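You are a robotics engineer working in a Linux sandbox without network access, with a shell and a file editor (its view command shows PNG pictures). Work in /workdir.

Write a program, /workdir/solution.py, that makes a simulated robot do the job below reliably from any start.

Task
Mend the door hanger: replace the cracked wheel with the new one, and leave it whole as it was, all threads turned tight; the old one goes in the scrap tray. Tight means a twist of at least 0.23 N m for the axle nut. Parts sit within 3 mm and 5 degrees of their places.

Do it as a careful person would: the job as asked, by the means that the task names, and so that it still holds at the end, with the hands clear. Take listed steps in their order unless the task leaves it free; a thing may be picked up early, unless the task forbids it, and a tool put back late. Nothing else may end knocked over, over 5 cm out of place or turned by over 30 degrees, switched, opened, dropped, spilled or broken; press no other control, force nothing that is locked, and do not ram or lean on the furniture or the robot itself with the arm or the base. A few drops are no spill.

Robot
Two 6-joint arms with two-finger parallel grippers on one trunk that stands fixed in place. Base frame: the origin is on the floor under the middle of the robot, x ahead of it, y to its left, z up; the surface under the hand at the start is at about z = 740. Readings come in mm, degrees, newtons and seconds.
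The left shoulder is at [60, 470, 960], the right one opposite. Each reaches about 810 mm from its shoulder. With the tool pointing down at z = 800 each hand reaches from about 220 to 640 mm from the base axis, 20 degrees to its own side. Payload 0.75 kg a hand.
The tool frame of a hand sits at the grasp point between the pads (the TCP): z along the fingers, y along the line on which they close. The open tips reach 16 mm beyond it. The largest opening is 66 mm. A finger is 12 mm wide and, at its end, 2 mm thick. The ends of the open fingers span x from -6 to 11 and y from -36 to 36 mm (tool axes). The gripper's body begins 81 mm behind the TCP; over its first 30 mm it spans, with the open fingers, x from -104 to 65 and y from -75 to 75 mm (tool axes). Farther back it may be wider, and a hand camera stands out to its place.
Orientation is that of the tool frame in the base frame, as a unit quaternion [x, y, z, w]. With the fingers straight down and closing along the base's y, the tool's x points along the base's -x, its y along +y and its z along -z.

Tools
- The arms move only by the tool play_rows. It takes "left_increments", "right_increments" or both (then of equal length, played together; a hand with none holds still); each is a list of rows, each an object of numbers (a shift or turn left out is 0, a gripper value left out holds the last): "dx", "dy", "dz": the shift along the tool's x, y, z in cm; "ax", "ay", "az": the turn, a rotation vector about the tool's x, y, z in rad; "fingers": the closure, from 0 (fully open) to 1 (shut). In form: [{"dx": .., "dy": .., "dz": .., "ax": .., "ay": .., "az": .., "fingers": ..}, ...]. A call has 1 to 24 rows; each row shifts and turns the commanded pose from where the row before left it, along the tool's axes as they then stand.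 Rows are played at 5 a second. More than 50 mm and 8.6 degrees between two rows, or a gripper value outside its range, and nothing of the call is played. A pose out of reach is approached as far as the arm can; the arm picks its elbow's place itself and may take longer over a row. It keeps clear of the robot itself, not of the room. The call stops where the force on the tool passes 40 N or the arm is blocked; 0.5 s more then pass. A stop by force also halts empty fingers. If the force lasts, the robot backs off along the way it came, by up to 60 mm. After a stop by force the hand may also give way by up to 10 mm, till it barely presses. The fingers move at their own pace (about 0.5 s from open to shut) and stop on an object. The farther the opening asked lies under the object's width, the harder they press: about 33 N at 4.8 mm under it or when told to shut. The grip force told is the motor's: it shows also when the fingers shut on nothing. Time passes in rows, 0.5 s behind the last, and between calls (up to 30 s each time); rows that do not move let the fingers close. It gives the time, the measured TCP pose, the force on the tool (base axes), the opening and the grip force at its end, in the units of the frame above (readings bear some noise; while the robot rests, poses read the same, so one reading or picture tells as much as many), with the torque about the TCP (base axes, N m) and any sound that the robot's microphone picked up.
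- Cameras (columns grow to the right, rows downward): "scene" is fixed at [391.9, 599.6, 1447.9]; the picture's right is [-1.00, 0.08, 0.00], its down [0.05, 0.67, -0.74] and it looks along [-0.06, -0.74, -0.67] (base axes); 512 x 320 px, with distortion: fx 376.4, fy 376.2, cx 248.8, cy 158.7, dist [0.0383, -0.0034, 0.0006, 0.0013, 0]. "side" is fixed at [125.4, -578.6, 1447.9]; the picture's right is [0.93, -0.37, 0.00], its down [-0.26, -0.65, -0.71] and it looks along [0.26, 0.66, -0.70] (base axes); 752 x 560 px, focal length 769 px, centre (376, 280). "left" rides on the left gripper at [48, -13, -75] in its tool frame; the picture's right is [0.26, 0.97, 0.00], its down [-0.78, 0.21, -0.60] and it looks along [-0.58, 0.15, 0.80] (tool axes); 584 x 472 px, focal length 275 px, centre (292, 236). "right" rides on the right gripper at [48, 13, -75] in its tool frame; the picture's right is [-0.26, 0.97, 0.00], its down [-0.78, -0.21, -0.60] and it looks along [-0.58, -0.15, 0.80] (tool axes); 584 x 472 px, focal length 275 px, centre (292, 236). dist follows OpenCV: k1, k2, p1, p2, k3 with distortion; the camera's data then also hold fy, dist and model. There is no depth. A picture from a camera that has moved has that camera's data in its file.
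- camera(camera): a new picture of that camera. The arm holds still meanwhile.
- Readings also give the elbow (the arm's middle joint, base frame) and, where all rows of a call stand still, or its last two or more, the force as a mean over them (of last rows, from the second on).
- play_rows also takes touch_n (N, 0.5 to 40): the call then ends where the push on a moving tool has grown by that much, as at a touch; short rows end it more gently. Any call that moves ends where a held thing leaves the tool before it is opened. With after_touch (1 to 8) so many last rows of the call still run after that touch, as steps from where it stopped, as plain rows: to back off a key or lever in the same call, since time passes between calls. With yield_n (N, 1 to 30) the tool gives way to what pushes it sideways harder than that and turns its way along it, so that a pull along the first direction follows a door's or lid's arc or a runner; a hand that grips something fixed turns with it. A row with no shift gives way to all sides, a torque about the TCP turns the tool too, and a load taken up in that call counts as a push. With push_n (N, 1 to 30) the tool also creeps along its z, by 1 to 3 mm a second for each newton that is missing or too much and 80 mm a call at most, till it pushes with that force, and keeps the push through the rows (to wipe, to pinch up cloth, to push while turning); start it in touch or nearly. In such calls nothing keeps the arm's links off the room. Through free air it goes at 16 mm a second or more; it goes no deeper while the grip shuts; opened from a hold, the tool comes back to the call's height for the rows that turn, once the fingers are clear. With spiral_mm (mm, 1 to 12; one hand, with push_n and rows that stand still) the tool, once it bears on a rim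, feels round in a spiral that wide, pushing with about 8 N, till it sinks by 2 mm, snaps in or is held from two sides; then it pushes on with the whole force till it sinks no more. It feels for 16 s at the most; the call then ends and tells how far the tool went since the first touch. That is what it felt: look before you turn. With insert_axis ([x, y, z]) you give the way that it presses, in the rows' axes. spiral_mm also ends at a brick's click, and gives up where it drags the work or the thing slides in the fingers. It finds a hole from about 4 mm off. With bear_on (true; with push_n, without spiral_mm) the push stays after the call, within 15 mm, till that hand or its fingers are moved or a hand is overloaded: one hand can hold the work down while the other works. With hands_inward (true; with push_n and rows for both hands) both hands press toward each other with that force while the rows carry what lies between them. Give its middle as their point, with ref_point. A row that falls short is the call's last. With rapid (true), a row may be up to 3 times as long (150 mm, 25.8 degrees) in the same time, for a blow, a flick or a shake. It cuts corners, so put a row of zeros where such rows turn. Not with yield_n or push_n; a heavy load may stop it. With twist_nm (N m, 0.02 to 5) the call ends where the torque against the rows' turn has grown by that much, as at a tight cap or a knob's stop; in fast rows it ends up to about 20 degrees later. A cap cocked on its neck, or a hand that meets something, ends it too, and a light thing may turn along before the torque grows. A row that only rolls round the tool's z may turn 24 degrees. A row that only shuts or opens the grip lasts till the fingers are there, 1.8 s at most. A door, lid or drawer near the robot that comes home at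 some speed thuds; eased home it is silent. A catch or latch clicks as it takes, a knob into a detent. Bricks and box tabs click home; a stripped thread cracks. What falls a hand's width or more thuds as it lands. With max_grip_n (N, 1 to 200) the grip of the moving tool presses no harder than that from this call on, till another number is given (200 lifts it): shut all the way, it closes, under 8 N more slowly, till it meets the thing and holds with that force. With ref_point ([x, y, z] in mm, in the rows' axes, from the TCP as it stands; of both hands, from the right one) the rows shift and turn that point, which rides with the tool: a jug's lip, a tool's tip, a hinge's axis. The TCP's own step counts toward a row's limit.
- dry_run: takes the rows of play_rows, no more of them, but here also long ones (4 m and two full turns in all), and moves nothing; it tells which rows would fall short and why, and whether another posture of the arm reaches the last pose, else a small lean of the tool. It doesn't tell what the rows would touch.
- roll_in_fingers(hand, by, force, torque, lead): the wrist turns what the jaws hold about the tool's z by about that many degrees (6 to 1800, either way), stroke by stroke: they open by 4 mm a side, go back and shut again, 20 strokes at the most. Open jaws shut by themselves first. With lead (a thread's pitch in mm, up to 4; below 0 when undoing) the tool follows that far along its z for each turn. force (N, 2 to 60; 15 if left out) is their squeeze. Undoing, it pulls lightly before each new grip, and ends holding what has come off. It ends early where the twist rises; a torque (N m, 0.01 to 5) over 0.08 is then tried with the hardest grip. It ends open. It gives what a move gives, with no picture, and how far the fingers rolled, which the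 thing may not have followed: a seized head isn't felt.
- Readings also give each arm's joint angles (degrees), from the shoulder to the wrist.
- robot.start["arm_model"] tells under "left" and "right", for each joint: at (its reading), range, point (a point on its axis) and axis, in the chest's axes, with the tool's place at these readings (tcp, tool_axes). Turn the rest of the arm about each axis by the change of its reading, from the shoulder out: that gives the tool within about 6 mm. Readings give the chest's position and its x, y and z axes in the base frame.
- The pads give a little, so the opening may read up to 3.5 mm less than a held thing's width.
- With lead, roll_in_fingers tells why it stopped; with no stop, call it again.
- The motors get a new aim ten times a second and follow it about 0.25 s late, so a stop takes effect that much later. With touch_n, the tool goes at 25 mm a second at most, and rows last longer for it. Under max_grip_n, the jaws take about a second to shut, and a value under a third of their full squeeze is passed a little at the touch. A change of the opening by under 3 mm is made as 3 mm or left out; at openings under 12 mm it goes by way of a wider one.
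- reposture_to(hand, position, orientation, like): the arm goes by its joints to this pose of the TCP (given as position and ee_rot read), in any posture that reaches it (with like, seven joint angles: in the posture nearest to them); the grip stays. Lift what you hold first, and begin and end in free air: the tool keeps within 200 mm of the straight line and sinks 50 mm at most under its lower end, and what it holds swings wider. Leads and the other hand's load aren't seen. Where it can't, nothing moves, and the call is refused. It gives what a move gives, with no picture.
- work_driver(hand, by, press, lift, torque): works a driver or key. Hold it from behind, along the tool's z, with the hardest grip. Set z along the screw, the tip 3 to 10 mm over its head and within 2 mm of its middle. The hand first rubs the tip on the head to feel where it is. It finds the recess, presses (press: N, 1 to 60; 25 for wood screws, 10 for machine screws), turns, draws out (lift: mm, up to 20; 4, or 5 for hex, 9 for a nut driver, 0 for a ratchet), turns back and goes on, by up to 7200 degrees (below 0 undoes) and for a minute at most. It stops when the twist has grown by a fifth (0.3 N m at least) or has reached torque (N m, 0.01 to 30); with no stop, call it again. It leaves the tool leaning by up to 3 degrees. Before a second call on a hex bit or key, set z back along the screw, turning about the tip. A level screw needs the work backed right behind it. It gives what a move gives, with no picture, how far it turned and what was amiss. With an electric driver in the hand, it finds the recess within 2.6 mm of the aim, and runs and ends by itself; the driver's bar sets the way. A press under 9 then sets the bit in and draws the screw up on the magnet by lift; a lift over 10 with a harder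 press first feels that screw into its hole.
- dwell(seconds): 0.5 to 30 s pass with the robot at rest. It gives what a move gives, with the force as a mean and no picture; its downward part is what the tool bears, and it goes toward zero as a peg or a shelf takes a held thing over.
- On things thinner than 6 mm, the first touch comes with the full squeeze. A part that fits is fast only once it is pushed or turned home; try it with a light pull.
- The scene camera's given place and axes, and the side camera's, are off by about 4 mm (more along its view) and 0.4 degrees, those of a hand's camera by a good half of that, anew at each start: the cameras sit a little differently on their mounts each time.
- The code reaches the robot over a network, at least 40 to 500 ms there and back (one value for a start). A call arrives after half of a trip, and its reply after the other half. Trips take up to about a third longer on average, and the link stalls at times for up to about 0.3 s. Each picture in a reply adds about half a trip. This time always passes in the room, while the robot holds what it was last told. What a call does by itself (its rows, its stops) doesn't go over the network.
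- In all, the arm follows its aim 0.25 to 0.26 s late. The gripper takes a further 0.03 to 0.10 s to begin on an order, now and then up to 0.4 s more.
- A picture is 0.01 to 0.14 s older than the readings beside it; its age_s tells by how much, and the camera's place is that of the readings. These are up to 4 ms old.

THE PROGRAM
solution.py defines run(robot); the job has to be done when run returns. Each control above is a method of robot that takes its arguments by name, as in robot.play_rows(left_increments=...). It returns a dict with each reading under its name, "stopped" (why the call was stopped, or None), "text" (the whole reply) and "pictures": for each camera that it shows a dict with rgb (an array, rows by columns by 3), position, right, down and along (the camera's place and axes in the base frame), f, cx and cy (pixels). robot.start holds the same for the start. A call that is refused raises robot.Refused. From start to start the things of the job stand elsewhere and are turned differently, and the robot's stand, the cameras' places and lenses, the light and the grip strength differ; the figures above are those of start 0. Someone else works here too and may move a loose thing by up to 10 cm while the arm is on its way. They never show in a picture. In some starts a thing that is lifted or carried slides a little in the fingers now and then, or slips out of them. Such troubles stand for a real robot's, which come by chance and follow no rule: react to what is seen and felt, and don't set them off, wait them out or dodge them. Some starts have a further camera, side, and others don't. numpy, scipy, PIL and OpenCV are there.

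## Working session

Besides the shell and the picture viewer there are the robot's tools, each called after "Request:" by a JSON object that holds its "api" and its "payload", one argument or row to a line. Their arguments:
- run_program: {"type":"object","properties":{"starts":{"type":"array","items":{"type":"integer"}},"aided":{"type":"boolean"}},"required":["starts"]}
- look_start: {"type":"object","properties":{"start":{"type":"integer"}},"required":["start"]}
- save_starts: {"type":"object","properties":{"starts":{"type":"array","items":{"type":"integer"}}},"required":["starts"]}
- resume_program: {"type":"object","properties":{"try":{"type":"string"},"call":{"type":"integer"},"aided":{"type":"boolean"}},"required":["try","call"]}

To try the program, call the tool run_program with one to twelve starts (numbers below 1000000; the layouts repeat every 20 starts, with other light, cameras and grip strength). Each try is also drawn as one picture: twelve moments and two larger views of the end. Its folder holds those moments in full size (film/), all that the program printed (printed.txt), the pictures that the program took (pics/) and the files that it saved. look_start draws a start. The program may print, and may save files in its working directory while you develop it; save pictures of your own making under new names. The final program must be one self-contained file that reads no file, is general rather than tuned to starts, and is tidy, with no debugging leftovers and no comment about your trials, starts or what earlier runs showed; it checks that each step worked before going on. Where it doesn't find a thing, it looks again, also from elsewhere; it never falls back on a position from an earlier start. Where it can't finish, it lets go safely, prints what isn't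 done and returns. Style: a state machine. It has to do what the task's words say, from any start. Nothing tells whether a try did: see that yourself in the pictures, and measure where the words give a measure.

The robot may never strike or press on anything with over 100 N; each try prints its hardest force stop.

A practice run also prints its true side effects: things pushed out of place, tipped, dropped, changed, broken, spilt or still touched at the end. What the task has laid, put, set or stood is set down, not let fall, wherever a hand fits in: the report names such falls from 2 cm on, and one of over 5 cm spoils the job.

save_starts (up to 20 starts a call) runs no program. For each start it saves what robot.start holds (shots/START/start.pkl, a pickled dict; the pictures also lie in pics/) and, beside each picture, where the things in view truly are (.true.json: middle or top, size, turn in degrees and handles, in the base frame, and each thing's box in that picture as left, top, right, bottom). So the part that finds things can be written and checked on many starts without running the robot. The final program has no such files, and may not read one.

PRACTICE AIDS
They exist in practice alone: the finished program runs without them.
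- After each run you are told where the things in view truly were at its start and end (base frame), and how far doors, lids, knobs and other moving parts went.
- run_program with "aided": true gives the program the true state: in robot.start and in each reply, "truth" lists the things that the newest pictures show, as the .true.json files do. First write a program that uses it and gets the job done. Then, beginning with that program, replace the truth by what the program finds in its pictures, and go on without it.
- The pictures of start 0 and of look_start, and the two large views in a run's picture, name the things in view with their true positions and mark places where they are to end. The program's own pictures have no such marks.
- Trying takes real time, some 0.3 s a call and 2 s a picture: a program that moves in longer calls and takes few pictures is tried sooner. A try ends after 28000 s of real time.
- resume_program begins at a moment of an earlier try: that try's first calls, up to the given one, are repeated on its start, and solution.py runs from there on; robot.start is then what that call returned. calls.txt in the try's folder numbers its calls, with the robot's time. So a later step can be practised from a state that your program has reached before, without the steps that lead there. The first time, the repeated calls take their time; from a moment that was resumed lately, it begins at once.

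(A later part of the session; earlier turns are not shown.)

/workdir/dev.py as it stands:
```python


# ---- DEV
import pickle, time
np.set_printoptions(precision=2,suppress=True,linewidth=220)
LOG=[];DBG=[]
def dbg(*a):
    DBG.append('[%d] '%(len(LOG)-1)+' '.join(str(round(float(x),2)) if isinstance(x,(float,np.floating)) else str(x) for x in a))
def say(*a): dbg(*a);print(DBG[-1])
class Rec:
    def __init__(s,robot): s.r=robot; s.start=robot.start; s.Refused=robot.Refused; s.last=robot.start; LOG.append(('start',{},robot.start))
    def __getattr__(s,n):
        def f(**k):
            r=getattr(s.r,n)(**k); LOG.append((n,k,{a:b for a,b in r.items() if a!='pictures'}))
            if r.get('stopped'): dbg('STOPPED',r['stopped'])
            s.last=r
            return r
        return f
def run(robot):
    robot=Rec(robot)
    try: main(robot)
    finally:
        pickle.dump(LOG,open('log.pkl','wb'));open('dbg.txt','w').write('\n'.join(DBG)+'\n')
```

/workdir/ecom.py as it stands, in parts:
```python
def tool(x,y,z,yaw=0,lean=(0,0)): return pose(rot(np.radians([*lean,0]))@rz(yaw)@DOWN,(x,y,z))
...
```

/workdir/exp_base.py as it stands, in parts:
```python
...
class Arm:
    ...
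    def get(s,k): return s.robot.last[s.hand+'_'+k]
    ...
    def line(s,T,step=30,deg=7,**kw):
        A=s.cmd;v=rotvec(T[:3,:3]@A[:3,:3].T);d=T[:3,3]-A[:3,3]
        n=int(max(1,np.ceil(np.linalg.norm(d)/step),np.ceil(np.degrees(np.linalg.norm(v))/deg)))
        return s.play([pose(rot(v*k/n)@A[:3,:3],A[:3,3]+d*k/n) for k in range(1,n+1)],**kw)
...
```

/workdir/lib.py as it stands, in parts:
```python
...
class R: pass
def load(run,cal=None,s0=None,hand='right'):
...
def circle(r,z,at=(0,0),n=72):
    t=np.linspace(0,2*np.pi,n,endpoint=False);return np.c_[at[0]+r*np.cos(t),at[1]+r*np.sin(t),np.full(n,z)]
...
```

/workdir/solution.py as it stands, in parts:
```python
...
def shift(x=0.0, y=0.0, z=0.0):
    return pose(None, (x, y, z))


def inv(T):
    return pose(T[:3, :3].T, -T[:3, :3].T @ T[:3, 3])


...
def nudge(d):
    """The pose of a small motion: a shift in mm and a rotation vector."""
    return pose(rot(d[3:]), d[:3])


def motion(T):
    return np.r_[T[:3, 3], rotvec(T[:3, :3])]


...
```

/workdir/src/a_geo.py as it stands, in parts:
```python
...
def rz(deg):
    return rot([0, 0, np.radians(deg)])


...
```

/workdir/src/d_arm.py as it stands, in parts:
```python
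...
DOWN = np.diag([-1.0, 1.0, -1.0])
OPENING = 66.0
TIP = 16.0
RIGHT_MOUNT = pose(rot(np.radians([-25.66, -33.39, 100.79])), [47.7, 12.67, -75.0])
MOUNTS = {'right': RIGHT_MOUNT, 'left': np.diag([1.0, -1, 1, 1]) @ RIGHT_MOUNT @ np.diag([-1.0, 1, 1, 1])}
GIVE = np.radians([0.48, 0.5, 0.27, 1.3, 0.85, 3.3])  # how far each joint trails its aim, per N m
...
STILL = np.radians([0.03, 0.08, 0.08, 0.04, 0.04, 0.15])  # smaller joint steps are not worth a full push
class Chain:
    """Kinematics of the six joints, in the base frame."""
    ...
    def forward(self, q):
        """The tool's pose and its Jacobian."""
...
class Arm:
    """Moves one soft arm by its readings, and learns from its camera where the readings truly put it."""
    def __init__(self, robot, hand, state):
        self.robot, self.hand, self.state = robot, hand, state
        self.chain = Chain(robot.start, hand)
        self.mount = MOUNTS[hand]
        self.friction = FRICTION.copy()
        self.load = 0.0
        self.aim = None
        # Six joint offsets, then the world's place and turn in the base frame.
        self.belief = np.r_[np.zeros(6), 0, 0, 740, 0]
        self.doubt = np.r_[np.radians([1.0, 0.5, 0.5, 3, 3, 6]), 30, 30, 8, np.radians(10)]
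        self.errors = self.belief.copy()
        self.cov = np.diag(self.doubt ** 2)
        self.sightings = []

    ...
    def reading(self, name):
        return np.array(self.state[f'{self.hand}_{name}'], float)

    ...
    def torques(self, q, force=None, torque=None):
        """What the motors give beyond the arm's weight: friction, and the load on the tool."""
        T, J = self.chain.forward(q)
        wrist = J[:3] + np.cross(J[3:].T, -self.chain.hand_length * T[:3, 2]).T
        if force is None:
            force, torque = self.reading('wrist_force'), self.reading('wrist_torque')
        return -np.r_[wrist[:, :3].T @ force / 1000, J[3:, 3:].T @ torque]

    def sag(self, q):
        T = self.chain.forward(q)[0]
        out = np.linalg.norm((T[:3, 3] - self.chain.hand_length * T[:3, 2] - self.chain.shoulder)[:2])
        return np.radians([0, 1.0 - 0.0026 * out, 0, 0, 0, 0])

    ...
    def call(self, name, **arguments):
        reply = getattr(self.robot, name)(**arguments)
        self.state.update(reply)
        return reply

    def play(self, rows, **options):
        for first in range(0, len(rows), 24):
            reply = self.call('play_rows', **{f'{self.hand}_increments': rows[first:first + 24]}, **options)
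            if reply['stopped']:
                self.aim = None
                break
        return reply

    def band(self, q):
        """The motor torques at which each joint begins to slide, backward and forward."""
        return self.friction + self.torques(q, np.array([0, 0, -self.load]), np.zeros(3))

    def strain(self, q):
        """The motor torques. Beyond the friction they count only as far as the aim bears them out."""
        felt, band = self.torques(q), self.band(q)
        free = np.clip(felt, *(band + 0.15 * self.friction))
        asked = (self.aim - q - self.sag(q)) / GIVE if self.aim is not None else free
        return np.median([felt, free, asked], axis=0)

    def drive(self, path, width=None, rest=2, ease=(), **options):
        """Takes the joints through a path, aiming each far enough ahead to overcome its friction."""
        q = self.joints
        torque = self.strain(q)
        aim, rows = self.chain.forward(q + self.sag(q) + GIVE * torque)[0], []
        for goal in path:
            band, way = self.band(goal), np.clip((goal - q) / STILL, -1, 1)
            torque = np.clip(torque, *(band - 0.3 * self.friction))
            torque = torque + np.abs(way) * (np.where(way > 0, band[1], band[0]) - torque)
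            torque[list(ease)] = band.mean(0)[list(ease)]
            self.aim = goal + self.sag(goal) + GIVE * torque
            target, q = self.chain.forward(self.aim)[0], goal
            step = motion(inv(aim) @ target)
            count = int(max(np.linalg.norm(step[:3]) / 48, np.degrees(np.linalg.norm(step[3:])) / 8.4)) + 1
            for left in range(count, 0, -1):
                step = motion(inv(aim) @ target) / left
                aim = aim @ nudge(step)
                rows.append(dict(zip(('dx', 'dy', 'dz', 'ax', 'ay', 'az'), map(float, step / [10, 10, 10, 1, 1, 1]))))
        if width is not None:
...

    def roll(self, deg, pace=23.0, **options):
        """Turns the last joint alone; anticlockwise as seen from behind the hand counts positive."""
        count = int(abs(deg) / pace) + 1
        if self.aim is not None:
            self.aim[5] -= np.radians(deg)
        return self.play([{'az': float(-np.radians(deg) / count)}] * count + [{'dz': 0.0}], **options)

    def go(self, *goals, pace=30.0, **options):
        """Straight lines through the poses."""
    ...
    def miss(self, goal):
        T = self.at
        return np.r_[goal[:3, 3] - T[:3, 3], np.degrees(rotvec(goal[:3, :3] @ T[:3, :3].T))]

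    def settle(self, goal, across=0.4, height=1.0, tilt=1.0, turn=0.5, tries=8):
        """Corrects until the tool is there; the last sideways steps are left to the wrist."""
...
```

Request:
{"api": "resume_program", "payload": {
  "try": "014_start0",
  "call": 216,
  "aided": true
}}

```text
start 0: the program crashed; ended at 357 s after 1 calls; force stops 0; side effects: none; picture: runs/018_start0/film.png
truly, at the start (base frame, mm): new wheel middle [397.0, -204.0, 751.0], turned 19.0 degrees; cheek plate middle [470.0, -177.0, 818.0], turned -90.0 degrees; axle nut middle [470.0, -145.0, 826.0], turned -90.0 degrees; axle nut middle [470.0, -209.0, 826.0], turned -90.0 degrees; cracked wheel middle [470.0, -145.0, 794.0], turned -90.0 degrees; scrap top [355.0, 138.0, 744.0], turned -96.0 degrees; scrap tray middle [355.0, 138.0, 754.0], turned -96.0 degrees; star knob middle [340.0, 249.0, 754.0], turned 0.0 degrees; thumb nut middle [267.0, 242.0, 749.0], turned 0.0 degrees; brass liner middle [420.0, 259.0, 762.0], turned 0.0 degrees; drill bushing middle [480.0, 259.0, 763.0], turned 0.0 degrees; hanger strap middle [470.0, -93.0, 801.0], turned -90.0 degrees; brass liner middle [420.0, 321.0, 762.0], turned 0.0 degrees; star knob middle [340.0, 329.0, 754.0], turned 0.0 degrees; thick washer middle [270.0, 305.0, 744.0], turned 0.0 degrees; stop pin middle [540.0, 259.0, 772.0], turned 0.0 degrees
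truly, at the end (base frame, mm): new wheel middle [397.0, -204.0, 751.0], turned 19.0 degrees; cheek plate middle [470.0, -177.0, 818.0], turned -90.0 degrees; axle nut middle [385.0, -94.0, 744.0], turned -31.0 degrees; axle nut middle [383.0, -134.0, 744.0], turned 150.0 degrees; cracked wheel middle [470.0, -145.0, 794.0], turned -91.0 degrees; scrap top [355.0, 138.0, 744.0], turned -96.0 degrees; hanger strap middle [470.0, -93.0, 801.0], turned -90.0 degrees; combination spanner middle [283.0, -180.0, 757.0], turned -88.0 degrees; spanner rest middle [283.0, -180.0, 747.0], turned -88.0 degrees; leaflet middle [692.0, -88.0, 873.0], turned -106.0 degrees; star knob middle [340.0, 329.0, 754.0], turned 0.0 degrees; keeper bar middle [305.0, 445.0, 751.0], turned -78.0 degrees; thick washer middle [270.0, 365.0, 744.0], turned 0.0 degrees; brass liner middle [420.0, 321.0, 762.0], turned 0.0 degrees; thick washer middle [270.0, 305.0, 744.0], turned 0.0 degrees; star knob middle [340.0, 249.0, 754.0], turned 0.0 degrees
Traceback (most recent call last):
  File "solution.py", line 638, in run
    try: main(robot)
         ~~~~^^^^^^^
  File "solution.py", line 673, in main
    assert a.width>30
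           ^^^^^^^^^^
AssertionError
```

```bash
cd /workdir && cat runs/018_start0/printed.txt | cut -c1-230
```

```text
Traceback (most recent call last):
  File "solution.py", line 638, in run
    try: main(robot)
         ~~~~^^^^^^^
  File "solution.py", line 673, in main
    assert a.width>30
           ^^^^^^^^^^
AssertionError
```

```bash
cd /workdir && python3 - <<'EOF'
import pickle
L=pickle.load(open('runs/018_start0/log.pkl','rb'))
for n,k,r in L:
    print(n,[l[:200] for l in r.get('text','').split('\n') if not l.startswith(('left','chest','truth'))])
print(L[0][2].keys())
EOF
tail -8 runs/018_start0/calls.txt; diff <(head -273 runs/014_start0/calls.txt) <(head -273 runs/016_start0/calls.txt) | head -5; paste <(sed -n '210,275p' runs/014_start0/calls.txt) <(sed -n '210,275p' runs/016_start0/calls.txt) | awk '{printf "%s:%.1f ", $1, $6-$2}'
```

```text
start ['time_s: 355.7', 'right_position: [470.4, -175.1, 850.5]', 'right_ee_rot: [0.75, -0.661, 0.027, 0.003]', 'right_wrist_force: [-1.4, -0.8, 0.9]', 'right_wrist_torque: [0.0, 0.01, 0.0]', 'right_grip_width: 0.0', 'right_gripper_force: 23.4', 'right_joint angles: [37.0, 36.8, 0.0, 75.7, -3.4, 67.3, -59.0]', 'right_elbow: [242.1, -332.9, 1165.1]', "right joints allow a turn about the tool's z of: [230.0, -110.0]", 'stopped in row 8 (right hand): the held thing left the tool; the commanded pose is now the measured one']
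play_rows ['time_s: 356.7', 'right_position: [470.4, -175.1, 850.5]', 'right_ee_rot: [0.75, -0.661, 0.027, 0.003]', 'right_wrist_force: [-1.7, -0.5, 1.0]', 'right_mean force: [-1.41, -1.16, 0.02]', 'right_wrist_torque: [-0.03, 0.03, 0.0]', 'right_grip_width: 0.0', 'right_gripper_force: 23.4', 'right_joint angles: [37.0, 36.8, 0.0, 75.7, -3.4, 67.3, -59.0]', 'right_elbow: [242.1, -332.9, 1165.1]', "right joints allow a turn about the tool's z of: [230.0, -110.0]"]
dict_keys(['stopped', 'text', 'time_s', 'left_position', 'left_ee_rot', 'left_wrist_force', 'left_wrist_torque', 'left_grip_width', 'left_gripper_force', 'left_joint angles', 'left_elbow', 'right_position', 'right_ee_rot', 'right_wrist_force', 'right_wrist_torque', 'right_grip_width', 'right_gripper_force', 'right_joint angles', 'right_elbow', "right joints allow a turn about the tool's z of", 'chest position', 'chest axes', 'stopped in row 8 (right hand)', 'truth', 'pictures', 'arm_model'])
210 348.2 s play_rows
211 349.5 s play_rows
212 350.9 s play_rows
213 351.1 s camera
214 352.6 s play_rows
215 352.8 s camera
216 355.7 s play_rows
217 356.7 s play_rows
218,273c218,273
< 218 358.9 s play_rows
< 219 360.9 s play_rows
< 220 362.4 s play_rows
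< 221 364.0 s play_rows
210:0.0 211:0.0 212:0.0 213:0.0 214:0.0 215:0.0 216:0.0 217:0.0 218:1.3 219:0.5 220:0.4 221:0.3 222:0.3 223:0.3 224:0.4 225:0.3 226:0.4 227:0.3 228:0.4 229:0.4 230:0.3 231:0.2 232:0.3 233:0.2 234:0.3 235:0.2 236:0.3 237:0.2 238:0.3 239:0.2 240:0.3 241:0.2 242:0.3 243:-1.8 244:-1.9 245:-1.8 246:-1.9 247:-1.8 248:-1.8 249:-1.8 250:-1.8 251:-2.6 252:-2.6 253:-5.1 254:-5.2 255:-5.2 256:-5.2 257:-5.1 258:-5.2 259:-5.2 260:-5.2 261:-5.1 262:-5.2 263:-5.2 264:-5.2 265:-5.2 266:-5.2 267:-5.4 268:-5.4 269:-5.4 270:-5.3 271:-5.7 272:-5.7 273:-6.1 274:-5.4 275:-3.3 
```

```bash
cd /workdir && mkdir -p old && cp -r src old/src1 && python3 - <<'EOF'
s=open('src/d_arm.py').read()
a=s.index('    def band(self, q):');b=s.index('    def roll(self')
s=s[:a]+'''    def band(self, q):
        """The motor torques at which each joint begins to slide, backward and forward."""
        return self.friction + self.torques(q, np.array([0, 0, -self.load]), np.zeros(3))

    def drive(self, path, width=None, free=False, **options):
        """Takes the joints through a path, aiming each far enough ahead to overcome its friction."""
        q = begin = self.joints
        torque = self.torques(q)
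        aim, rows = self.chain.forward(q + self.sag(q) + GIVE * torque)[0], []
        for goal in path:
            low, high = self.band(goal)
            way, middle = np.clip((goal - q) / STILL, -1, 1), (low + high) / 2
            edge = np.where(way > 0, np.maximum(high, torque), np.minimum(low, torque))
            torque = middle + np.abs(way) * (edge - middle)
            target, q = self.chain.forward(goal + self.sag(goal) + GIVE * torque)[0], goal
            step = motion(inv(aim) @ target)
            count = int(max(np.linalg.norm(step[:3]) / 48, np.degrees(np.linalg.norm(step[3:])) / 8.4)) + 1
            for left in range(count, 0, -1):
                step = motion(inv(aim) @ target) / left
                aim = aim @ nudge(step)
                rows.append(dict(zip(('dx', 'dy', 'dz', 'ax', 'ay', 'az'), map(float, step / [10, 10, 10, 1, 1, 1]))))
        if width is not None:
            rows[0]['fingers'] = float(np.clip(1 - width / OPENING, 0, 1))
        t0=self.torques(begin)
        reply = self.play(rows + [{'dz': 0.0}] * REST, **options)
        if len(path)<3: STEPS.append((q-begin,self.joints-begin,t0,torque,self.torques(q),begin))
        return reply

'''+s[b:]
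s=s.replace("force, torque = self.reading('wrist_force'), self.reading('wrist_torque')","force, torque = self.reading('mean force'), self.reading('wrist_torque')")
s=s.replace("        self.state.update(reply)\n","        self.state[f'{self.hand}_mean force'] = reply[f'{self.hand}_wrist_force']\n        self.state.update(reply)\n")
s=s.replace("        self.chain = Chain(robot.start, hand)\n","        self.state[f'{hand}_mean force'] = state[f'{hand}_wrist_force']\n        self.chain = Chain(robot.start, hand)\n")
s=s.replace("        if self.aim is not None:\n            self.aim[5] -= np.radians(deg)\n","")
s=s.replace("OPENING = 66.0","OPENING = 66.0\nREST=4\nSTEPS=[]")
open('src/d_arm.py','w').write(s)
EOF
cat > e13.py <<'EOF'
def main(robot):
    st=dict(robot.start);a=Arm(robot,'right',st);l=Arm(robot,'left',st)
    l.go(tool(300,380,310))
    a.errors[6:8]=(60,-470)
    rng=np.random.default_rng(1)
    a.go(tool(430,330,160))
    for n in (2,4):
        F=[];t=time.time()
        for i in range(8): a.play([{'dz':0.}]*n);F.append(np.r_[a.reading('mean force'),a.reading('wrist_force')])
        say(n,np.std(F,0),(time.time()-t)/8)
    for i in range(14):
        G=tool(*rng.normal(0,8,2)+[430,330],150+rng.normal(0,3),rng.uniform(-30,90));a.go(shift(-30,rng.normal(0,20),20)@G,shift(0,0,10)@G,G)
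        n=len(LOG);m=a.miss(G)[:3];a.settle(G,.4,1.5);n=len(LOG)-n
        p=a.at;a.go(shift(0,0,-6)@p);p2=a.at;a.go(shift(0,0,6)@p2)
        say(i,m,n,(p-G)[:3,3],'down',(p2-p)[:3,3],'up',(a.at-p2)[:3,3])
    pickle.dump(STEPS,open('steps.pkl','wb'))
EOF
cat src/[a-d]_*.py dev.py ecom.py e13.py > solution.py
```

```text
(no output)
```

Request:
{"api": "run_program", "payload": {
  "starts": [0,1,3,6],
  "aided": true
}}

```text
start 0: the program ran to its end; ended at 275 s after 141 calls; force stops 0; side effects: none; picture: runs/019_start0/film.png
truly, at the start (base frame, mm): new wheel middle [397.0, -204.0, 751.0], turned 19.0 degrees; cheek plate middle [470.0, -177.0, 818.0], turned -90.0 degrees; axle nut middle [470.0, -145.0, 826.0], turned -90.0 degrees; axle nut middle [470.0, -209.0, 826.0], turned -90.0 degrees; cracked wheel middle [470.0, -145.0, 794.0], turned -90.0 degrees; scrap top [355.0, 138.0, 744.0], turned -96.0 degrees; scrap tray middle [355.0, 138.0, 754.0], turned -96.0 degrees; star knob middle [340.0, 249.0, 754.0], turned 0.0 degrees; thumb nut middle [267.0, 242.0, 749.0], turned 0.0 degrees; brass liner middle [420.0, 259.0, 762.0], turned 0.0 degrees; drill bushing middle [480.0, 259.0, 763.0], turned 0.0 degrees; hanger strap middle [470.0, -93.0, 801.0], turned -90.0 degrees; brass liner middle [420.0, 321.0, 762.0], turned 0.0 degrees; star knob middle [340.0, 329.0, 754.0], turned 0.0 degrees; thick washer middle [270.0, 305.0, 744.0], turned 0.0 degrees; stop pin middle [540.0, 259.0, 772.0], turned 0.0 degrees
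truly, at the end (base frame, mm): new wheel middle [397.0, -204.0, 751.0], turned 19.0 degrees; cheek plate middle [470.0, -177.0, 818.0], turned -90.0 degrees; axle nut middle [470.0, -145.0, 826.0], turned -90.0 degrees; axle nut middle [470.0, -209.0, 826.0], turned -90.0 degrees; cracked wheel middle [470.0, -145.0, 794.0], turned -90.0 degrees; scrap top [355.0, 138.0, 744.0], turned -96.0 degrees; hanger strap middle [470.0, -93.0, 801.0], turned -90.0 degrees; leaflet middle [692.0, -88.0, 873.0], turned -106.0 degrees; combination spanner middle [283.0, -180.0, 757.0], turned -88.0 degrees; spanner rest middle [283.0, -180.0, 747.0], turned -88.0 degrees; star knob middle [340.0, 329.0, 754.0], turned 0.0 degrees; thick washer middle [270.0, 365.0, 744.0], turned 0.0 degrees; brass liner middle [420.0, 321.0, 762.0], turned 0.0 degrees; thick washer middle [270.0, 305.0, 744.0], turned 0.0 degrees; star knob middle [340.0, 249.0, 754.0], turned 0.0 degrees; thumb nut middle [267.0, 242.0, 749.0], turned 0.0 degrees
[10] 2 [2.03 1.49 0.57 2.03 1.66 0.73] 0.55
[18] 4 [1.16 0.8  0.22 0.99 0.61 0.57] 0.65
[29] 0 [ 0.31 -0.74 -1.21] 8 [-0.    0.6   1.32] down [-0.19 -0.02 -7.46] up [-0.62 -0.96  7.38]
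[38] 1 [ 1.85 -1.02  1.05] 6 [ 0.04  0.03 -0.07] down [-1.13 -0.68 -6.29] up [0.51 0.47 8.26]
[49] 2 [2.02 2.57 4.41] 8 [-0.37  0.74  1.75] down [ -2.25  -1.83 -10.4 ] up [0.34 0.41 7.03]
[53] 3 [-0.62  0.85  0.97] 1 [0.06 0.17 0.61] down [ 0.03 -0.09 -8.68] up [0.33 0.19 5.53]
[64] 4 [ 4.45  1.34 -1.57] 8 [0.64 0.15 0.01] down [-0.76 -0.27 -5.09] up [ 0.05 -0.5   4.13]
[71] 5 [ 0.53 -0.71  2.41] 4 [-0.02  0.14 -0.03] down [ 1.14  0.39 -3.65] up [0.98 0.71 8.59]
[78] 6 [2.27 2.02 1.78] 4 [0.07 0.24 1.19] down [ -1.46  -1.17 -11.06] up [0.64 0.86 8.9 ]
[89] 7 [1.41 3.28 4.59] 8 [-0.74 -0.23 -1.29] down [-0.7  -0.54 -6.32] up [-0.21 -0.45  4.23]
[100] 8 [ 1.47 -0.16  4.27] 8 [-0.48  0.58 -1.33] down [ 1.12 -0.67 -6.99] up [-1.28 -0.32  7.11]
[111] 9 [-1.55 -0.5  -0.55] 8 [-0.29 -0.9   0.53] down [-0.91 -0.72 -6.68] up [-1.   -0.93  5.64]
[117] 10 [-1.05 -1.58  1.57] 3 [0.01 0.35 0.65] down [ 0.09 -0.   -5.22] up [0.38 0.06 5.96]
[128] 11 [ 1.35 -0.58  1.71] 8 [ 0.29 -0.19  0.86] down [ 0.86  1.21 -7.84] up [-0.3  -0.37  6.02]
[137] 12 [ 0.98 -1.13  4.57] 6 [-0.13 -0.27  1.24] down [ 0.19  0.01 -5.97] up [0.58 0.93 7.73]
[141] 13 [2.31 1.14 2.85] 1 [ 0.04  0.23 -0.46] down [ 0.19  0.07 -6.21] up [-0.32 -0.91  7.63]

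start 1: the program ran to its end; ended at 257 s after 134 calls; force stops 0; side effects: none; picture: runs/019_start1/film.png
truly, at the start (base frame, mm): new wheel middle [310.0, -262.0, 751.0], turned -91.0 degrees; cheek plate middle [470.0, -77.0, 818.0], turned -90.0 degrees; axle nut middle [470.0, -45.0, 826.0], turned -90.0 degrees; axle nut middle [470.0, -109.0, 826.0], turned -90.0 degrees; cracked wheel middle [470.0, -45.0, 794.0], turned -90.0 degrees; scrap top [326.0, 188.0, 744.0], turned -117.0 degrees; scrap tray middle [326.0, 188.0, 754.0], turned -117.0 degrees; star knob middle [340.0, 349.0, 754.0], turned 0.0 degrees; brass liner middle [420.0, 359.0, 762.0], turned 0.0 degrees; drill bushing middle [480.0, 359.0, 763.0], turned 0.0 degrees; combination spanner middle [354.0, -53.0, 757.0], turned -87.0 degrees; thumb nut middle [267.0, 342.0, 749.0], turned 0.0 degrees; hanger strap middle [470.0, 7.0, 801.0], turned -90.0 degrees; spanner rest middle [354.0, -53.0, 747.0], turned -87.0 degrees; stop pin middle [540.0, 359.0, 772.0], turned 0.0 degrees; brass liner middle [420.0, 421.0, 762.0], turned 0.0 degrees
truly, at the end (base frame, mm): new wheel middle [310.0, -262.0, 751.0], turned -91.0 degrees; cheek plate middle [470.0, -77.0, 818.0], turned -90.0 degrees; axle nut middle [470.0, -45.0, 826.0], turned -90.0 degrees; axle nut middle [470.0, -109.0, 826.0], turned -90.0 degrees; cracked wheel middle [470.0, -45.0, 794.0], turned -90.0 degrees; scrap top [326.0, 188.0, 744.0], turned -117.0 degrees; hanger strap middle [470.0, 7.0, 801.0], turned -90.0 degrees; combination spanner middle [354.0, -53.0, 757.0], turned -87.0 degrees; spanner rest middle [354.0, -53.0, 747.0], turned -87.0 degrees; bolt guide middle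 [480.0, -360.0, 751.0], turned -84.0 degrees; leaflet middle [680.0, 47.0, 873.0], turned -71.0 degrees; star knob middle [340.0, 349.0, 754.0], turned 0.0 degrees; star knob middle [340.0, 429.0, 754.0], turned 0.0 degrees; thumb nut middle [267.0, 342.0, 749.0], turned 0.0 degrees; thick washer middle [270.0, 405.0, 744.0], turned 0.0 degrees; nylon liner middle [348.0, -370.0, 748.0], turned -115.0 degrees
[10] 2 [1.83 1.32 0.36 1.97 1.24 0.53] 0.53
[18] 4 [1.03 0.75 0.35 1.5  0.79 0.45] 0.66
[22] 0 [-0.33 -2.42 -0.96] 1 [-0.13  0.08  0.86] down [-0.46 -0.11 -4.73] up [-0.14 -1.02  3.58]
[29] 1 [0.3  0.72 2.88] 4 [ 0.38  0.07 -0.25] down [-1.58 -0.88 -8.51] up [ 0.26 -0.01  7.71]
[37] 2 [ 1.14 -0.95  3.1 ] 5 [-0.06 -0.05 -0.35] down [-0.04  0.08 -6.09] up [0.56 0.47 8.08]
[41] 3 [ 1.03 -0.65  0.21] 1 [-0.3   0.23 -0.04] down [ 0.61  0.1  -3.82] up [-0.33 -0.27  6.87]
[50] 4 [-0.03  2.48  2.24] 6 [ 0.12 -0.27  0.81] down [ 0.28  0.31 -6.4 ] up [-0.18  0.02  5.1 ]
[59] 5 [ 1.29 -1.56 -1.14] 6 [-0.25  0.11  1.25] down [ 0.76 -0.08 -3.89] up [-0.53 -0.02  6.99]
[70] 6 [ 0.11  0.07 -2.04] 8 [-0.43  0.84 -0.04] down [-0.9  -0.35 -5.94] up [0.83 0.39 7.22]
[81] 7 [ 1.25 -0.39  0.93] 8 [-0.1  -0.01 -0.04] down [-0.05  0.62 -7.08] up [0.45 0.79 7.43]
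[89] 8 [ 0.58  1.23 -0.57] 5 [ 0.09 -0.06  0.48] down [-0.23 -0.17 -6.35] up [0.74 0.2  6.  ]
[100] 9 [ 1.31 -0.77  1.59] 8 [-0.09  0.47 -0.59] down [ 1.47  0.98 -3.98] up [0.78 0.51 6.28]
[104] 10 [2.7  1.39 0.7 ] 1 [-0.04  0.32  0.75] down [ 0.29  0.11 -6.67] up [0.88 0.71 7.42]
[112] 11 [2.93 0.23 2.21] 5 [-0.23  0.25  0.6 ] down [ 0.1  -0.79 -5.7 ] up [-0.01  0.34  3.97]
[123] 12 [1.25 0.66 0.21] 8 [ 0.27 -0.47 -0.03] down [-0.03  0.34 -6.51] up [-0.1  -0.14  7.59]
[134] 13 [-0.93  0.73  1.33] 8 [ 0.32 -0.16  2.54] down [ 0.63  0.32 -6.05] up [ 1.71  0.36 10.6 ]

start 3: the program ran to its end; ended at 274 s after 127 calls; force stops 0; side effects: none; picture: runs/019_start3/film.png
truly, at the start (base frame, mm): new wheel middle [416.0, -343.0, 751.0], turned -125.0 degrees; cheek plate middle [520.0, -127.0, 818.0], turned -90.0 degrees; axle nut middle [520.0, -95.0, 826.0], turned -90.0 degrees; axle nut middle [520.0, -159.0, 826.0], turned -90.0 degrees; cracked wheel middle [520.0, -95.0, 794.0], turned -90.0 degrees; scrap top [334.0, 152.0, 744.0], turned -71.0 degrees; combination spanner middle [417.0, -112.0, 757.0], turned -64.0 degrees; spanner rest middle [416.0, -113.0, 747.0], turned -64.0 degrees; scrap tray middle [334.0, 152.0, 754.0], turned -71.0 degrees; hanger strap middle [520.0, -43.0, 801.0], turned -90.0 degrees; thumb nut middle [317.0, 292.0, 749.0], turned 0.0 degrees; star knob middle [390.0, 299.0, 754.0], turned 0.0 degrees; thick washer middle [320.0, 355.0, 744.0], turned 0.0 degrees; brass liner middle [470.0, 309.0, 762.0], turned 0.0 degrees; nylon liner middle [398.0, -420.0, 748.0], turned -115.0 degrees; star knob middle [390.0, 379.0, 754.0], turned 0.0 degrees
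truly, at the end (base frame, mm): new wheel middle [416.0, -343.0, 751.0], turned -125.0 degrees; cheek plate middle [520.0, -127.0, 818.0], turned -90.0 degrees; axle nut middle [520.0, -95.0, 826.0], turned -90.0 degrees; axle nut middle [520.0, -159.0, 826.0], turned -90.0 degrees; cracked wheel middle [520.0, -95.0, 794.0], turned -90.0 degrees; scrap top [334.0, 152.0, 744.0], turned -71.0 degrees; hanger strap middle [520.0, -43.0, 801.0], turned -90.0 degrees; combination spanner middle [417.0, -112.0, 757.0], turned -64.0 degrees; spanner rest middle [416.0, -113.0, 747.0], turned -64.0 degrees; bolt guide middle [530.0, -410.0, 751.0], turned -84.0 degrees; star knob middle [390.0, 379.0, 754.0], turned 0.0 degrees; thick washer middle [320.0, 415.0, 744.0], turned 0.0 degrees; thick washer middle [320.0, 355.0, 744.0], turned 0.0 degrees; thumb nut middle [317.0, 292.0, 749.0], turned 0.0 degrees; star knob middle [390.0, 299.0, 754.0], turned 0.0 degrees; leaflet middle [763.0, 19.0, 873.0], turned -98.0 degrees
[10] 2 [2.7  2.07 0.51 2.35 1.76 0.89] 0.59
[18] 4 [3.89 2.83 1.06 3.91 2.74 0.96] 0.78
[29] 0 [ 2.81 -1.   -1.34] 8 [0.56 0.49 2.26] down [ 0.36  0.39 -5.53] up [-0.07 -0.57  4.78]
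[34] 1 [5.6  0.52 3.46] 2 [ 0.2   0.05 -0.69] down [-0.69 -0.31 -4.47] up [1.65 1.12 5.51]
[45] 2 [ 4.57 -0.45  3.02] 8 [-1.33 -0.95 -5.11] down [-0.82 -0.46 -2.9 ] up [-0.22 -0.15  3.98]
[56] 3 [0.89 1.45 4.63] 8 [ 0.43 -0.03  0.4 ] down [ 0.62  0.54 -4.99] up [0.19 0.03 5.16]
[62] 4 [2.33 2.45 3.69] 3 [ 0.01 -0.21  0.85] down [-1.23 -0.31 -6.91] up [1.34 0.86 8.12]
[67] 5 [ 2.12 -0.35  1.1 ] 2 [ 0.27 -0.05 -0.74] down [-0.74 -0.37 -7.03] up [1.05 0.57 7.94]
[73] 6 [ 2.06 -1.09  2.99] 3 [0.19 0.09 1.29] down [ 0.08 -0.33 -4.52] up [-0.21  0.2   5.25]
[78] 7 [1.93 1.02 1.59] 2 [-0.07 -0.2  -0.92] down [-0.8  -0.72 -8.63] up [0.25 0.38 6.6 ]
[83] 8 [0.42 1.58 3.66] 2 [ 0.11 -0.07  0.42] down [-1.05 -0.34 -7.34] up [-1.08 -0.66  5.81]
[94] 9 [-0.41 -0.9  -2.34] 8 [-0.39 -0.81 -0.  ] down [ 0.31  0.77 -7.59] up [-0.12 -0.87  4.46]
[105] 10 [ 3.82 -0.47  5.1 ] 8 [ 0.27 -0.01  1.09] down [-1.91 -0.7  -8.36] up [-1.37 -0.92  5.83]
[116] 11 [-0.59 -0.51  4.8 ] 8 [-0.27 -0.06  0.  ] down [-0.18 -0.3  -6.16] up [-1.09 -0.75  5.32]
[124] 12 [ 0.42 -2.14  0.28] 5 [0.09 0.34 0.75] down [ -1.31  -1.45 -11.25] up [ 0.08 -0.47  8.42]
[127] 13 [-0.04 -0.36  0.58] 0 [ 0.04  0.36 -0.58] down [ 0.56 -0.08 -6.3 ] up [-1.35 -0.66  5.06]

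start 6: the program ran to its end; ended at 227 s after 129 calls; force stops 0; side effects: none; picture: runs/019_start6/film.png
truly, at the start (base frame, mm): new wheel middle [322.0, -224.0, 751.0], turned 172.0 degrees; cheek plate middle [470.0, -77.0, 818.0], turned -90.0 degrees; axle nut middle [470.0, -45.0, 826.0], turned -90.0 degrees; axle nut middle [470.0, -109.0, 826.0], turned -90.0 degrees; cracked wheel middle [470.0, -45.0, 794.0], turned -90.0 degrees; scrap top [369.0, 194.0, 744.0], turned -99.0 degrees; combination spanner middle [356.0, -43.0, 757.0], turned -60.0 degrees; spanner rest middle [356.0, -43.0, 747.0], turned -60.0 degrees; hanger strap middle [470.0, 7.0, 801.0], turned -90.0 degrees; nylon liner middle [348.0, -370.0, 748.0], turned -115.0 degrees; bolt guide middle [480.0, -360.0, 751.0], turned -84.0 degrees; scrap tray middle [369.0, 194.0, 754.0], turned -99.0 degrees; bolt guide middle [490.0, -425.0, 751.0], turned -94.0 degrees; nylon liner middle [360.0, -445.0, 748.0], turned -75.0 degrees; leaflet middle [727.0, -36.0, 873.0], turned -97.0 degrees; thumb nut middle [267.0, 342.0, 749.0], turned 0.0 degrees
truly, at the end (base frame, mm): new wheel middle [322.0, -224.0, 751.0], turned 172.0 degrees; cheek plate middle [470.0, -77.0, 818.0], turned -90.0 degrees; axle nut middle [470.0, -45.0, 826.0], turned -90.0 degrees; axle nut middle [470.0, -109.0, 826.0], turned -90.0 degrees; cracked wheel middle [470.0, -45.0, 794.0], turned -90.0 degrees; scrap top [369.0, 194.0, 744.0], turned -99.0 degrees; hanger strap middle [470.0, 7.0, 801.0], turned -90.0 degrees; combination spanner middle [356.0, -43.0, 757.0], turned -60.0 degrees; spanner rest middle [356.0, -43.0, 747.0], turned -60.0 degrees; leaflet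 middle [727.0, -36.0, 873.0], turned -97.0 degrees; star knob middle [340.0, 349.0, 754.0], turned 0.0 degrees; star knob middle [340.0, 429.0, 754.0], turned 0.0 degrees; thumb nut middle [267.0, 342.0, 749.0], turned 0.0 degrees; nylon liner middle [348.0, -370.0, 748.0], turned -115.0 degrees; thick washer middle [270.0, 405.0, 744.0], turned 0.0 degrees; brass liner middle [420.0, 359.0, 762.0], turned 0.0 degrees
[10] 2 [1.84 1.38 0.56 1.77 1.15 0.51] 0.47
[18] 4 [2.36 1.69 0.53 2.43 1.45 0.93] 0.58
[25] 0 [-0.56 -1.15 -4.13] 4 [ 0.17 -0.05  1.13] down [-1.28 -1.39 -7.05] up [ 0.18 -0.28  5.98]
[32] 1 [1.55 0.55 2.59] 4 [ 0.1  -0.2  -0.38] down [ 0.71  0.2  -6.33] up [-0.39 -1.54  5.93]
[37] 2 [4.54 1.19 5.59] 2 [ 0.22 -0.19  0.9 ] down [ 0.75  0.6  -4.81] up [-0.44  0.08  5.75]
[45] 3 [1.99 1.31 2.96] 5 [ 0.22 -0.23  0.57] down [-0.51  1.73 -7.12] up [-0.22 -0.43  5.54]
[50] 4 [ 0.75 -0.32 -0.8 ] 2 [-0.3  -0.23  0.66] down [ 1.63  0.26 -2.98] up [ 0.17 -0.96  5.63]
[57] 5 [ 1.99 -2.73  0.23] 4 [-0.13  0.28 -0.84] down [-0.11 -0.23 -6.87] up [-0.58 -0.94  3.83]
[64] 6 [ 1.85 -2.08  3.21] 4 [0.24 0.16 1.36] down [ 0.59 -0.25 -2.31] up [-0.76  0.11  6.63]
[73] 7 [-0.03  2.17  2.71] 6 [-0.26  0.2   1.43] down [ 0.38 -0.08 -5.89] up [-0.33 -0.09  5.32]
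[84] 8 [0.47 0.52 1.64] 8 [0.09 0.02 0.55] down [-0.6   1.15 -3.93] up [-1.86 -1.14  5.92]
[95] 9 [ 0.01 -0.82  4.08] 8 [0.24 0.35 0.3 ] down [ 0.88  0.45 -6.53] up [-0.32 -0.28  6.73]
[102] 10 [ 2.51 -0.71 -1.97] 4 [-0.29  0.03 -1.08] down [ 0.11  0.22 -6.13] up [-1.29  0.24  7.27]
[107] 11 [-1.53 -0.37  3.43] 2 [ 0.18 -0.09  0.11] down [ 0.   -0.02 -3.88] up [-1.   -1.73  9.02]
[118] 12 [0.71 0.86 4.37] 8 [ 0.98 -0.25  1.42] down [-0.07 -0.13 -4.78] up [-0.32  0.23  4.63]
[129] 13 [-0.14 -1.29  1.92] 8 [-0.84 -0.27  0.91] down [ 0.59  0.22 -6.94] up [-0.13  0.34  4.28]
```

```bash
cd /workdir && cat > t9.py <<'EOF'
from lib import *
for s in (0,1,3,6):
    S=np.array(pickle.load(open(f'runs/019_start{s}/steps.pkl','rb')))
    r=R();r.start=pickle.load(open(f'runs/019_start{s}/log.pkl','rb'))[0][2];a=Arm(r,'right',dict(r.start))
    want,got,t0,tt,t1,q=S.transpose(1,0,2)
    cmd=want+GIVE*(tt-t0);act=got+GIVE*(t1-t0)
    J=a.chain.forward(q[0])[1]
    print(s,'resid deg',np.degrees((act-cmd).std(0)),'got-want',np.degrees((got-want).std(0)))
    for j in range(6):
        X=np.c_[got[:,j],t1[:,j]-t0[:,j]];c=np.linalg.lstsq(X,cmd[:,j],None)[0]
        up=got[:,j]>np.radians(.15 if j else .08);dn=got[:,j]<-np.radians(.15 if j else .08)
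        print('   j',j,'gain %.2f give %.2f res %.3f'%(c[0],np.degrees(c[1]),np.degrees((X@c-cmd[:,j]).std())),'edges %.2f+-%.2f %.2f+-%.2f'%(t1[dn,j].mean(),t1[dn,j].std(),t1[up,j].mean(),t1[up,j].std()),
          'bias dn %.2f up %.2f'%(np.degrees((got-want)[want[:,j]<-STILL[j],j].mean()),np.degrees((got-want)[want[:,j]>STILL[j],j].mean())),'still %.3f'%np.degrees(got[np.abs(want[:,j])<1e-6,j].std() if j<3 else 0))
EOF
python3 t9.py 2>&1 | grep -v Warn; python3 - <<'EOF'
import pickle
L=pickle.load(open('/workdir/runs/019_start3/log.pkl','rb'))
for n,k,r in L[2:19]: print(r['time_s'],r['right_position'],r['right_joint angles'],r['right_mean force'],r['right_wrist_torque'])
EOF
```

```text
0 resid deg [0.09 0.31 0.55 0.15 0.48 0.19] got-want [0.04 0.16 0.48 0.12 0.43 0.15]
   j 0 gain 0.71 give 0.34 res 0.074 edges -0.21+-0.06 0.24+-0.12 bias dn 0.01 up 0.03 still 0.023
   j 1 gain 0.57 give 0.50 res 0.289 edges -3.25+-0.17 1.75+-0.29 bias dn 0.06 up -0.08 still 0.027
   j 2 gain 0.62 give 0.24 res 0.389 edges -1.28+-0.55 1.06+-0.43 bias dn -0.27 up 0.33 still 0.346
   j 3 gain 0.78 give 0.92 res 0.126 edges -0.06+-0.03 0.06+-0.04 bias dn -0.04 up 0.04 still 0.000
   j 4 gain 0.76 give 0.55 res 0.349 edges -0.25+-0.16 0.20+-0.22 bias dn -0.22 up 0.24 still 0.000
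   j 5 gain 0.76 give 2.23 res 0.170 edges -0.02+-0.03 0.02+-0.03 bias dn -0.03 up -0.03 still 0.000
1 resid deg [0.08 0.22 0.39 0.18 0.37 0.19] got-want [0.04 0.14 0.34 0.15 0.35 0.16]
   j 0 gain 0.77 give 0.31 res 0.059 edges -0.20+-0.05 0.19+-0.02 bias dn -0.04 up 0.04 still 0.019
   j 1 gain 0.65 give 0.49 res 0.206 edges -3.43+-0.13 1.82+-0.28 bias dn 0.14 up -0.08 still 0.023
   j 2 gain 0.68 give 0.21 res 0.242 edges -1.33+-0.59 1.05+-0.45 bias dn -0.41 up 0.24 still 0.142
   j 3 gain 0.63 give 1.05 res 0.149 edges -0.06+-0.04 0.08+-0.05 bias dn -0.03 up 0.04 still 0.000
   j 4 gain 0.78 give 0.60 res 0.267 edges -0.21+-0.16 0.20+-0.16 bias dn -0.16 up 0.26 still 0.000
   j 5 gain 0.76 give 1.81 res 0.163 edges -0.01+-0.02 0.02+-0.03 bias dn -0.11 up 0.05 still 0.000
3 resid deg [0.09 0.29 0.42 0.16 0.38 0.18] got-want [0.03 0.14 0.35 0.13 0.36 0.17]
   j 0 gain 0.74 give 0.31 res 0.071 edges -0.28+-0.07 0.26+-0.06 bias dn 0.02 up 0.00 still 0.024
   j 1 gain 0.56 give 0.48 res 0.255 edges -3.36+-0.19 1.76+-0.21 bias dn -0.00 up -0.02 still 0.024
   j 2 gain 0.69 give 0.24 res 0.328 edges -1.41+-0.56 1.13+-0.55 bias dn -0.13 up 0.22 still 0.224
   j 3 gain 0.62 give 1.13 res 0.131 edges -0.06+-0.04 0.06+-0.05 bias dn -0.05 up 0.04 still 0.000
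   j 4 gain 0.85 give 0.58 res 0.319 edges -0.18+-0.16 0.18+-0.16 bias dn -0.13 up 0.16 still 0.000
   j 5 gain 0.77 give 2.13 res 0.165 edges -0.02+-0.02 0.01+-0.03 bias dn -0.04 up 0.09 still 0.000
6 resid deg [0.12 0.33 0.47 0.19 0.42 0.22] got-want [0.07 0.2  0.34 0.17 0.37 0.19]
   j 0 gain 0.65 give 0.25 res 0.084 edges -0.18+-0.10 0.25+-0.08 bias dn -0.04 up -0.00 still 0.057
   j 1 gain 0.43 give 0.47 res 0.239 edges -3.52+-0.19 1.93+-0.33 bias dn 0.03 up 0.07 still 0.023
   j 2 gain 0.60 give 0.25 res 0.374 edges -1.83+-0.37 1.45+-0.40 bias dn -0.15 up 0.02 still 0.126
   j 3 gain 0.60 give 0.89 res 0.138 edges -0.05+-0.03 0.05+-0.04 bias dn -0.06 up 0.09 still 0.000
   j 4 gain 0.73 give 0.75 res 0.337 edges -0.30+-0.12 0.23+-0.19 bias dn -0.08 up 0.20 still 0.000
   j 5 gain 0.72 give 1.94 res 0.188 edges -0.01+-0.02 0.02+-0.03 bias dn -0.12 up 0.03 still 0.000
6.9 [488.8, -139.6, 897.9] [37.4, 42.1, 0.0, 56.6, 0.6, 81.5, 37.0] [-15.17, -10.96, -1.52] [0.1, -0.26, -0.04]
8.3 [489.4, -139.6, 898.0] [37.4, 42.2, 0.0, 56.3, 0.6, 81.6, 37.0] [-16.33, -12.06, -2.01] [0.09, -0.27, -0.01]
9.6 [489.6, -139.5, 898.1] [37.4, 42.2, 0.0, 56.2, 0.6, 81.7, 37.0] [-14.73, -10.54, -1.46] [0.05, -0.27, 0.0]
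10.9 [489.8, -139.5, 898.1] [37.3, 42.2, 0.0, 56.2, 0.6, 81.7, 37.0] [-13.18, -9.71, -1.52] [0.09, -0.19, -0.03]
12.3 [489.9, -139.5, 898.1] [37.3, 42.3, 0.0, 56.1, 0.6, 81.7, 37.0] [-12.03, -8.91, -1.02] [0.07, -0.2, 0.0]
13.6 [490.2, -139.4, 898.2] [37.3, 42.3, 0.0, 56.1, 0.6, 81.7, 37.0] [-10.78, -7.35, -0.93] [0.08, -0.18, -0.03]
15.0 [490.3, -139.4, 898.2] [37.3, 42.3, 0.0, 56.1, 0.6, 81.7, 37.0] [-9.68, -7.0, -0.67] [0.05, -0.18, -0.04]
16.3 [490.4, -139.4, 898.1] [37.3, 42.3, 0.0, 56.0, 0.6, 81.7, 37.0] [-8.94, -6.31, -0.44] [0.04, -0.15, -0.04]
17.6 [490.4, -139.4, 898.0] [37.3, 42.4, 0.0, 56.0, 0.6, 81.7, 37.0] [-8.14, -5.79, -0.53] [0.04, -0.15, -0.02]
19.4 [490.5, -139.4, 897.9] [37.3, 42.4, 0.0, 56.0, 0.6, 81.7, 37.0] [-7.07, -5.28, -0.11] [0.03, -0.15, -0.03]
21.1 [490.6, -139.5, 897.8] [37.3, 42.4, 0.0, 56.0, 0.6, 81.7, 37.0] [-6.99, -4.93, 0.54] [0.03, -0.12, 0.0]
22.9 [490.7, -139.5, 897.7] [37.3, 42.4, 0.0, 55.9, 0.6, 81.8, 36.9] [-5.91, -4.17, 0.26] [0.0, -0.1, -0.01]
24.6 [491.0, -139.4, 897.5] [37.3, 42.5, 0.0, 55.9, 0.6, 81.7, 37.0] [-3.22, -2.13, 1.29] [-0.18, 0.26, 0.03]
26.4 [490.9, -139.5, 897.1] [37.3, 42.5, 0.0, 56.0, 0.6, 81.7, 37.0] [2.82, 1.97, 2.74] [-0.09, 0.22, -0.02]
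28.1 [490.8, -139.6, 896.8] [37.3, 42.5, 0.0, 56.0, 0.6, 81.6, 37.0] [1.78, 1.48, 2.78] [-0.17, 0.17, 0.0]
29.8 [490.5, -139.7, 896.6] [37.3, 42.5, 0.0, 56.0, 0.6, 81.6, 37.0] [1.12, 0.82, 2.18] [-0.13, 0.17, -0.02]
31.6 [490.4, -139.7, 896.3] [37.3, 42.5, 0.0, 56.1, 0.6, 81.6, 37.0] [0.58, 0.56, 2.08] [-0.09, 0.18, 0.01]
```

```bash
cd /workdir && cat > t9.py <<'EOF'
from lib import *
C=[];A=[]
for s in (0,1,3,6):
    S=np.array(pickle.load(open(f'runs/019_start{s}/steps.pkl','rb')))
    r=R();r.start=pickle.load(open(f'runs/019_start{s}/log.pkl','rb'))[0][2];a=Arm(r,'right',dict(r.start))
    want,got,t0,tt,t1,q=S.transpose(1,0,2)
    cmd=want+GIVE*(tt-t0);act=got+GIVE*(t1-t0)
    for c,x,qq in zip(cmd,act,q):
        J=np.kron(np.diag([1,57.3]),rz(-37.5))@a.chain.forward(qq)[1];C.append(J@c);A.append(J@x)
C=np.array(C);A=np.array(A);E=A-C
print(E.std(0));print(np.corrcoef(E.T));print(np.linalg.lstsq(C,E,None)[0])
n=np.linalg.norm(C[:,:3],axis=1)
for lo,hi in ((0,2),(2,4),(4,8),(8,16),(16,50)): k=(n>lo)&(n<hi);print(lo,hi,k.sum(),E[k].std(0))
print('autocorr',[np.corrcoef(E[1:,j],E[:-1,j])[0,1].round(2) for j in range(6)])
im=np.full((800,1200,3),255,np.uint8)
for j in range(6):
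    sc=180/np.percentile(np.abs(C[:,j]),95);ox,oy=200+400*(j%3),200+400*(j//3);se=50/E[:,j].std()
    cv2.line(im,(ox-190,oy),(ox+190,oy),(0,0,0));cv2.line(im,(ox,oy-190),(ox,oy+190),(0,0,0))
    for c,e in zip(C[:,j],E[:,j]):
        if abs(c*sc)<195: cv2.circle(im,(int(ox+c*sc),int(oy-e*se)),2,(200,0,0),-1)
Image.fromarray(im).save('v/m1.png')
EOF
python3 t9.py
```

```text
[0.81 0.75 2.53 0.17 0.27 0.2 ]
[[ 1.   -0.02  0.44 -0.03 -0.45 -0.05]
 [-0.02  1.    0.    0.14  0.05  0.04]
 [ 0.44  0.    1.    0.03 -0.6  -0.06]
 [-0.03  0.14  0.03  1.   -0.04 -0.3 ]
 [-0.45  0.05 -0.6  -0.04  1.    0.07]
 [-0.05  0.04 -0.06 -0.3   0.07  1.  ]]
[[ 0.05  0.05  0.33  0.01 -0.   -0.  ]
 [ 0.05  0.03  0.05 -0.01 -0.01  0.01]
 [ 0.05  0.    0.33 -0.   -0.03  0.  ]
 [ 0.    0.04  0.64  0.09  0.01 -0.28]
 [ 0.48  0.09  3.5  -0.   -0.23  0.01]
 [ 0.03 -0.08 -0.54  0.02 -0.07 -0.1 ]]
0 2 32 [0.63 0.59 1.78 0.13 0.26 0.24]
2 4 80 [0.61 0.74 2.68 0.18 0.28 0.22]
4 8 69 [0.73 0.72 2.56 0.15 0.28 0.18]
8 16 101 [0.72 0.72 2.11 0.19 0.23 0.22]
16 50 121 [1.04 0.82 2.79 0.16 0.29 0.15]
autocorr [np.float64(-0.2), np.float64(-0.15), np.float64(-0.48), np.float64(-0.35), np.float64(-0.36), np.float64(-0.23)]
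```

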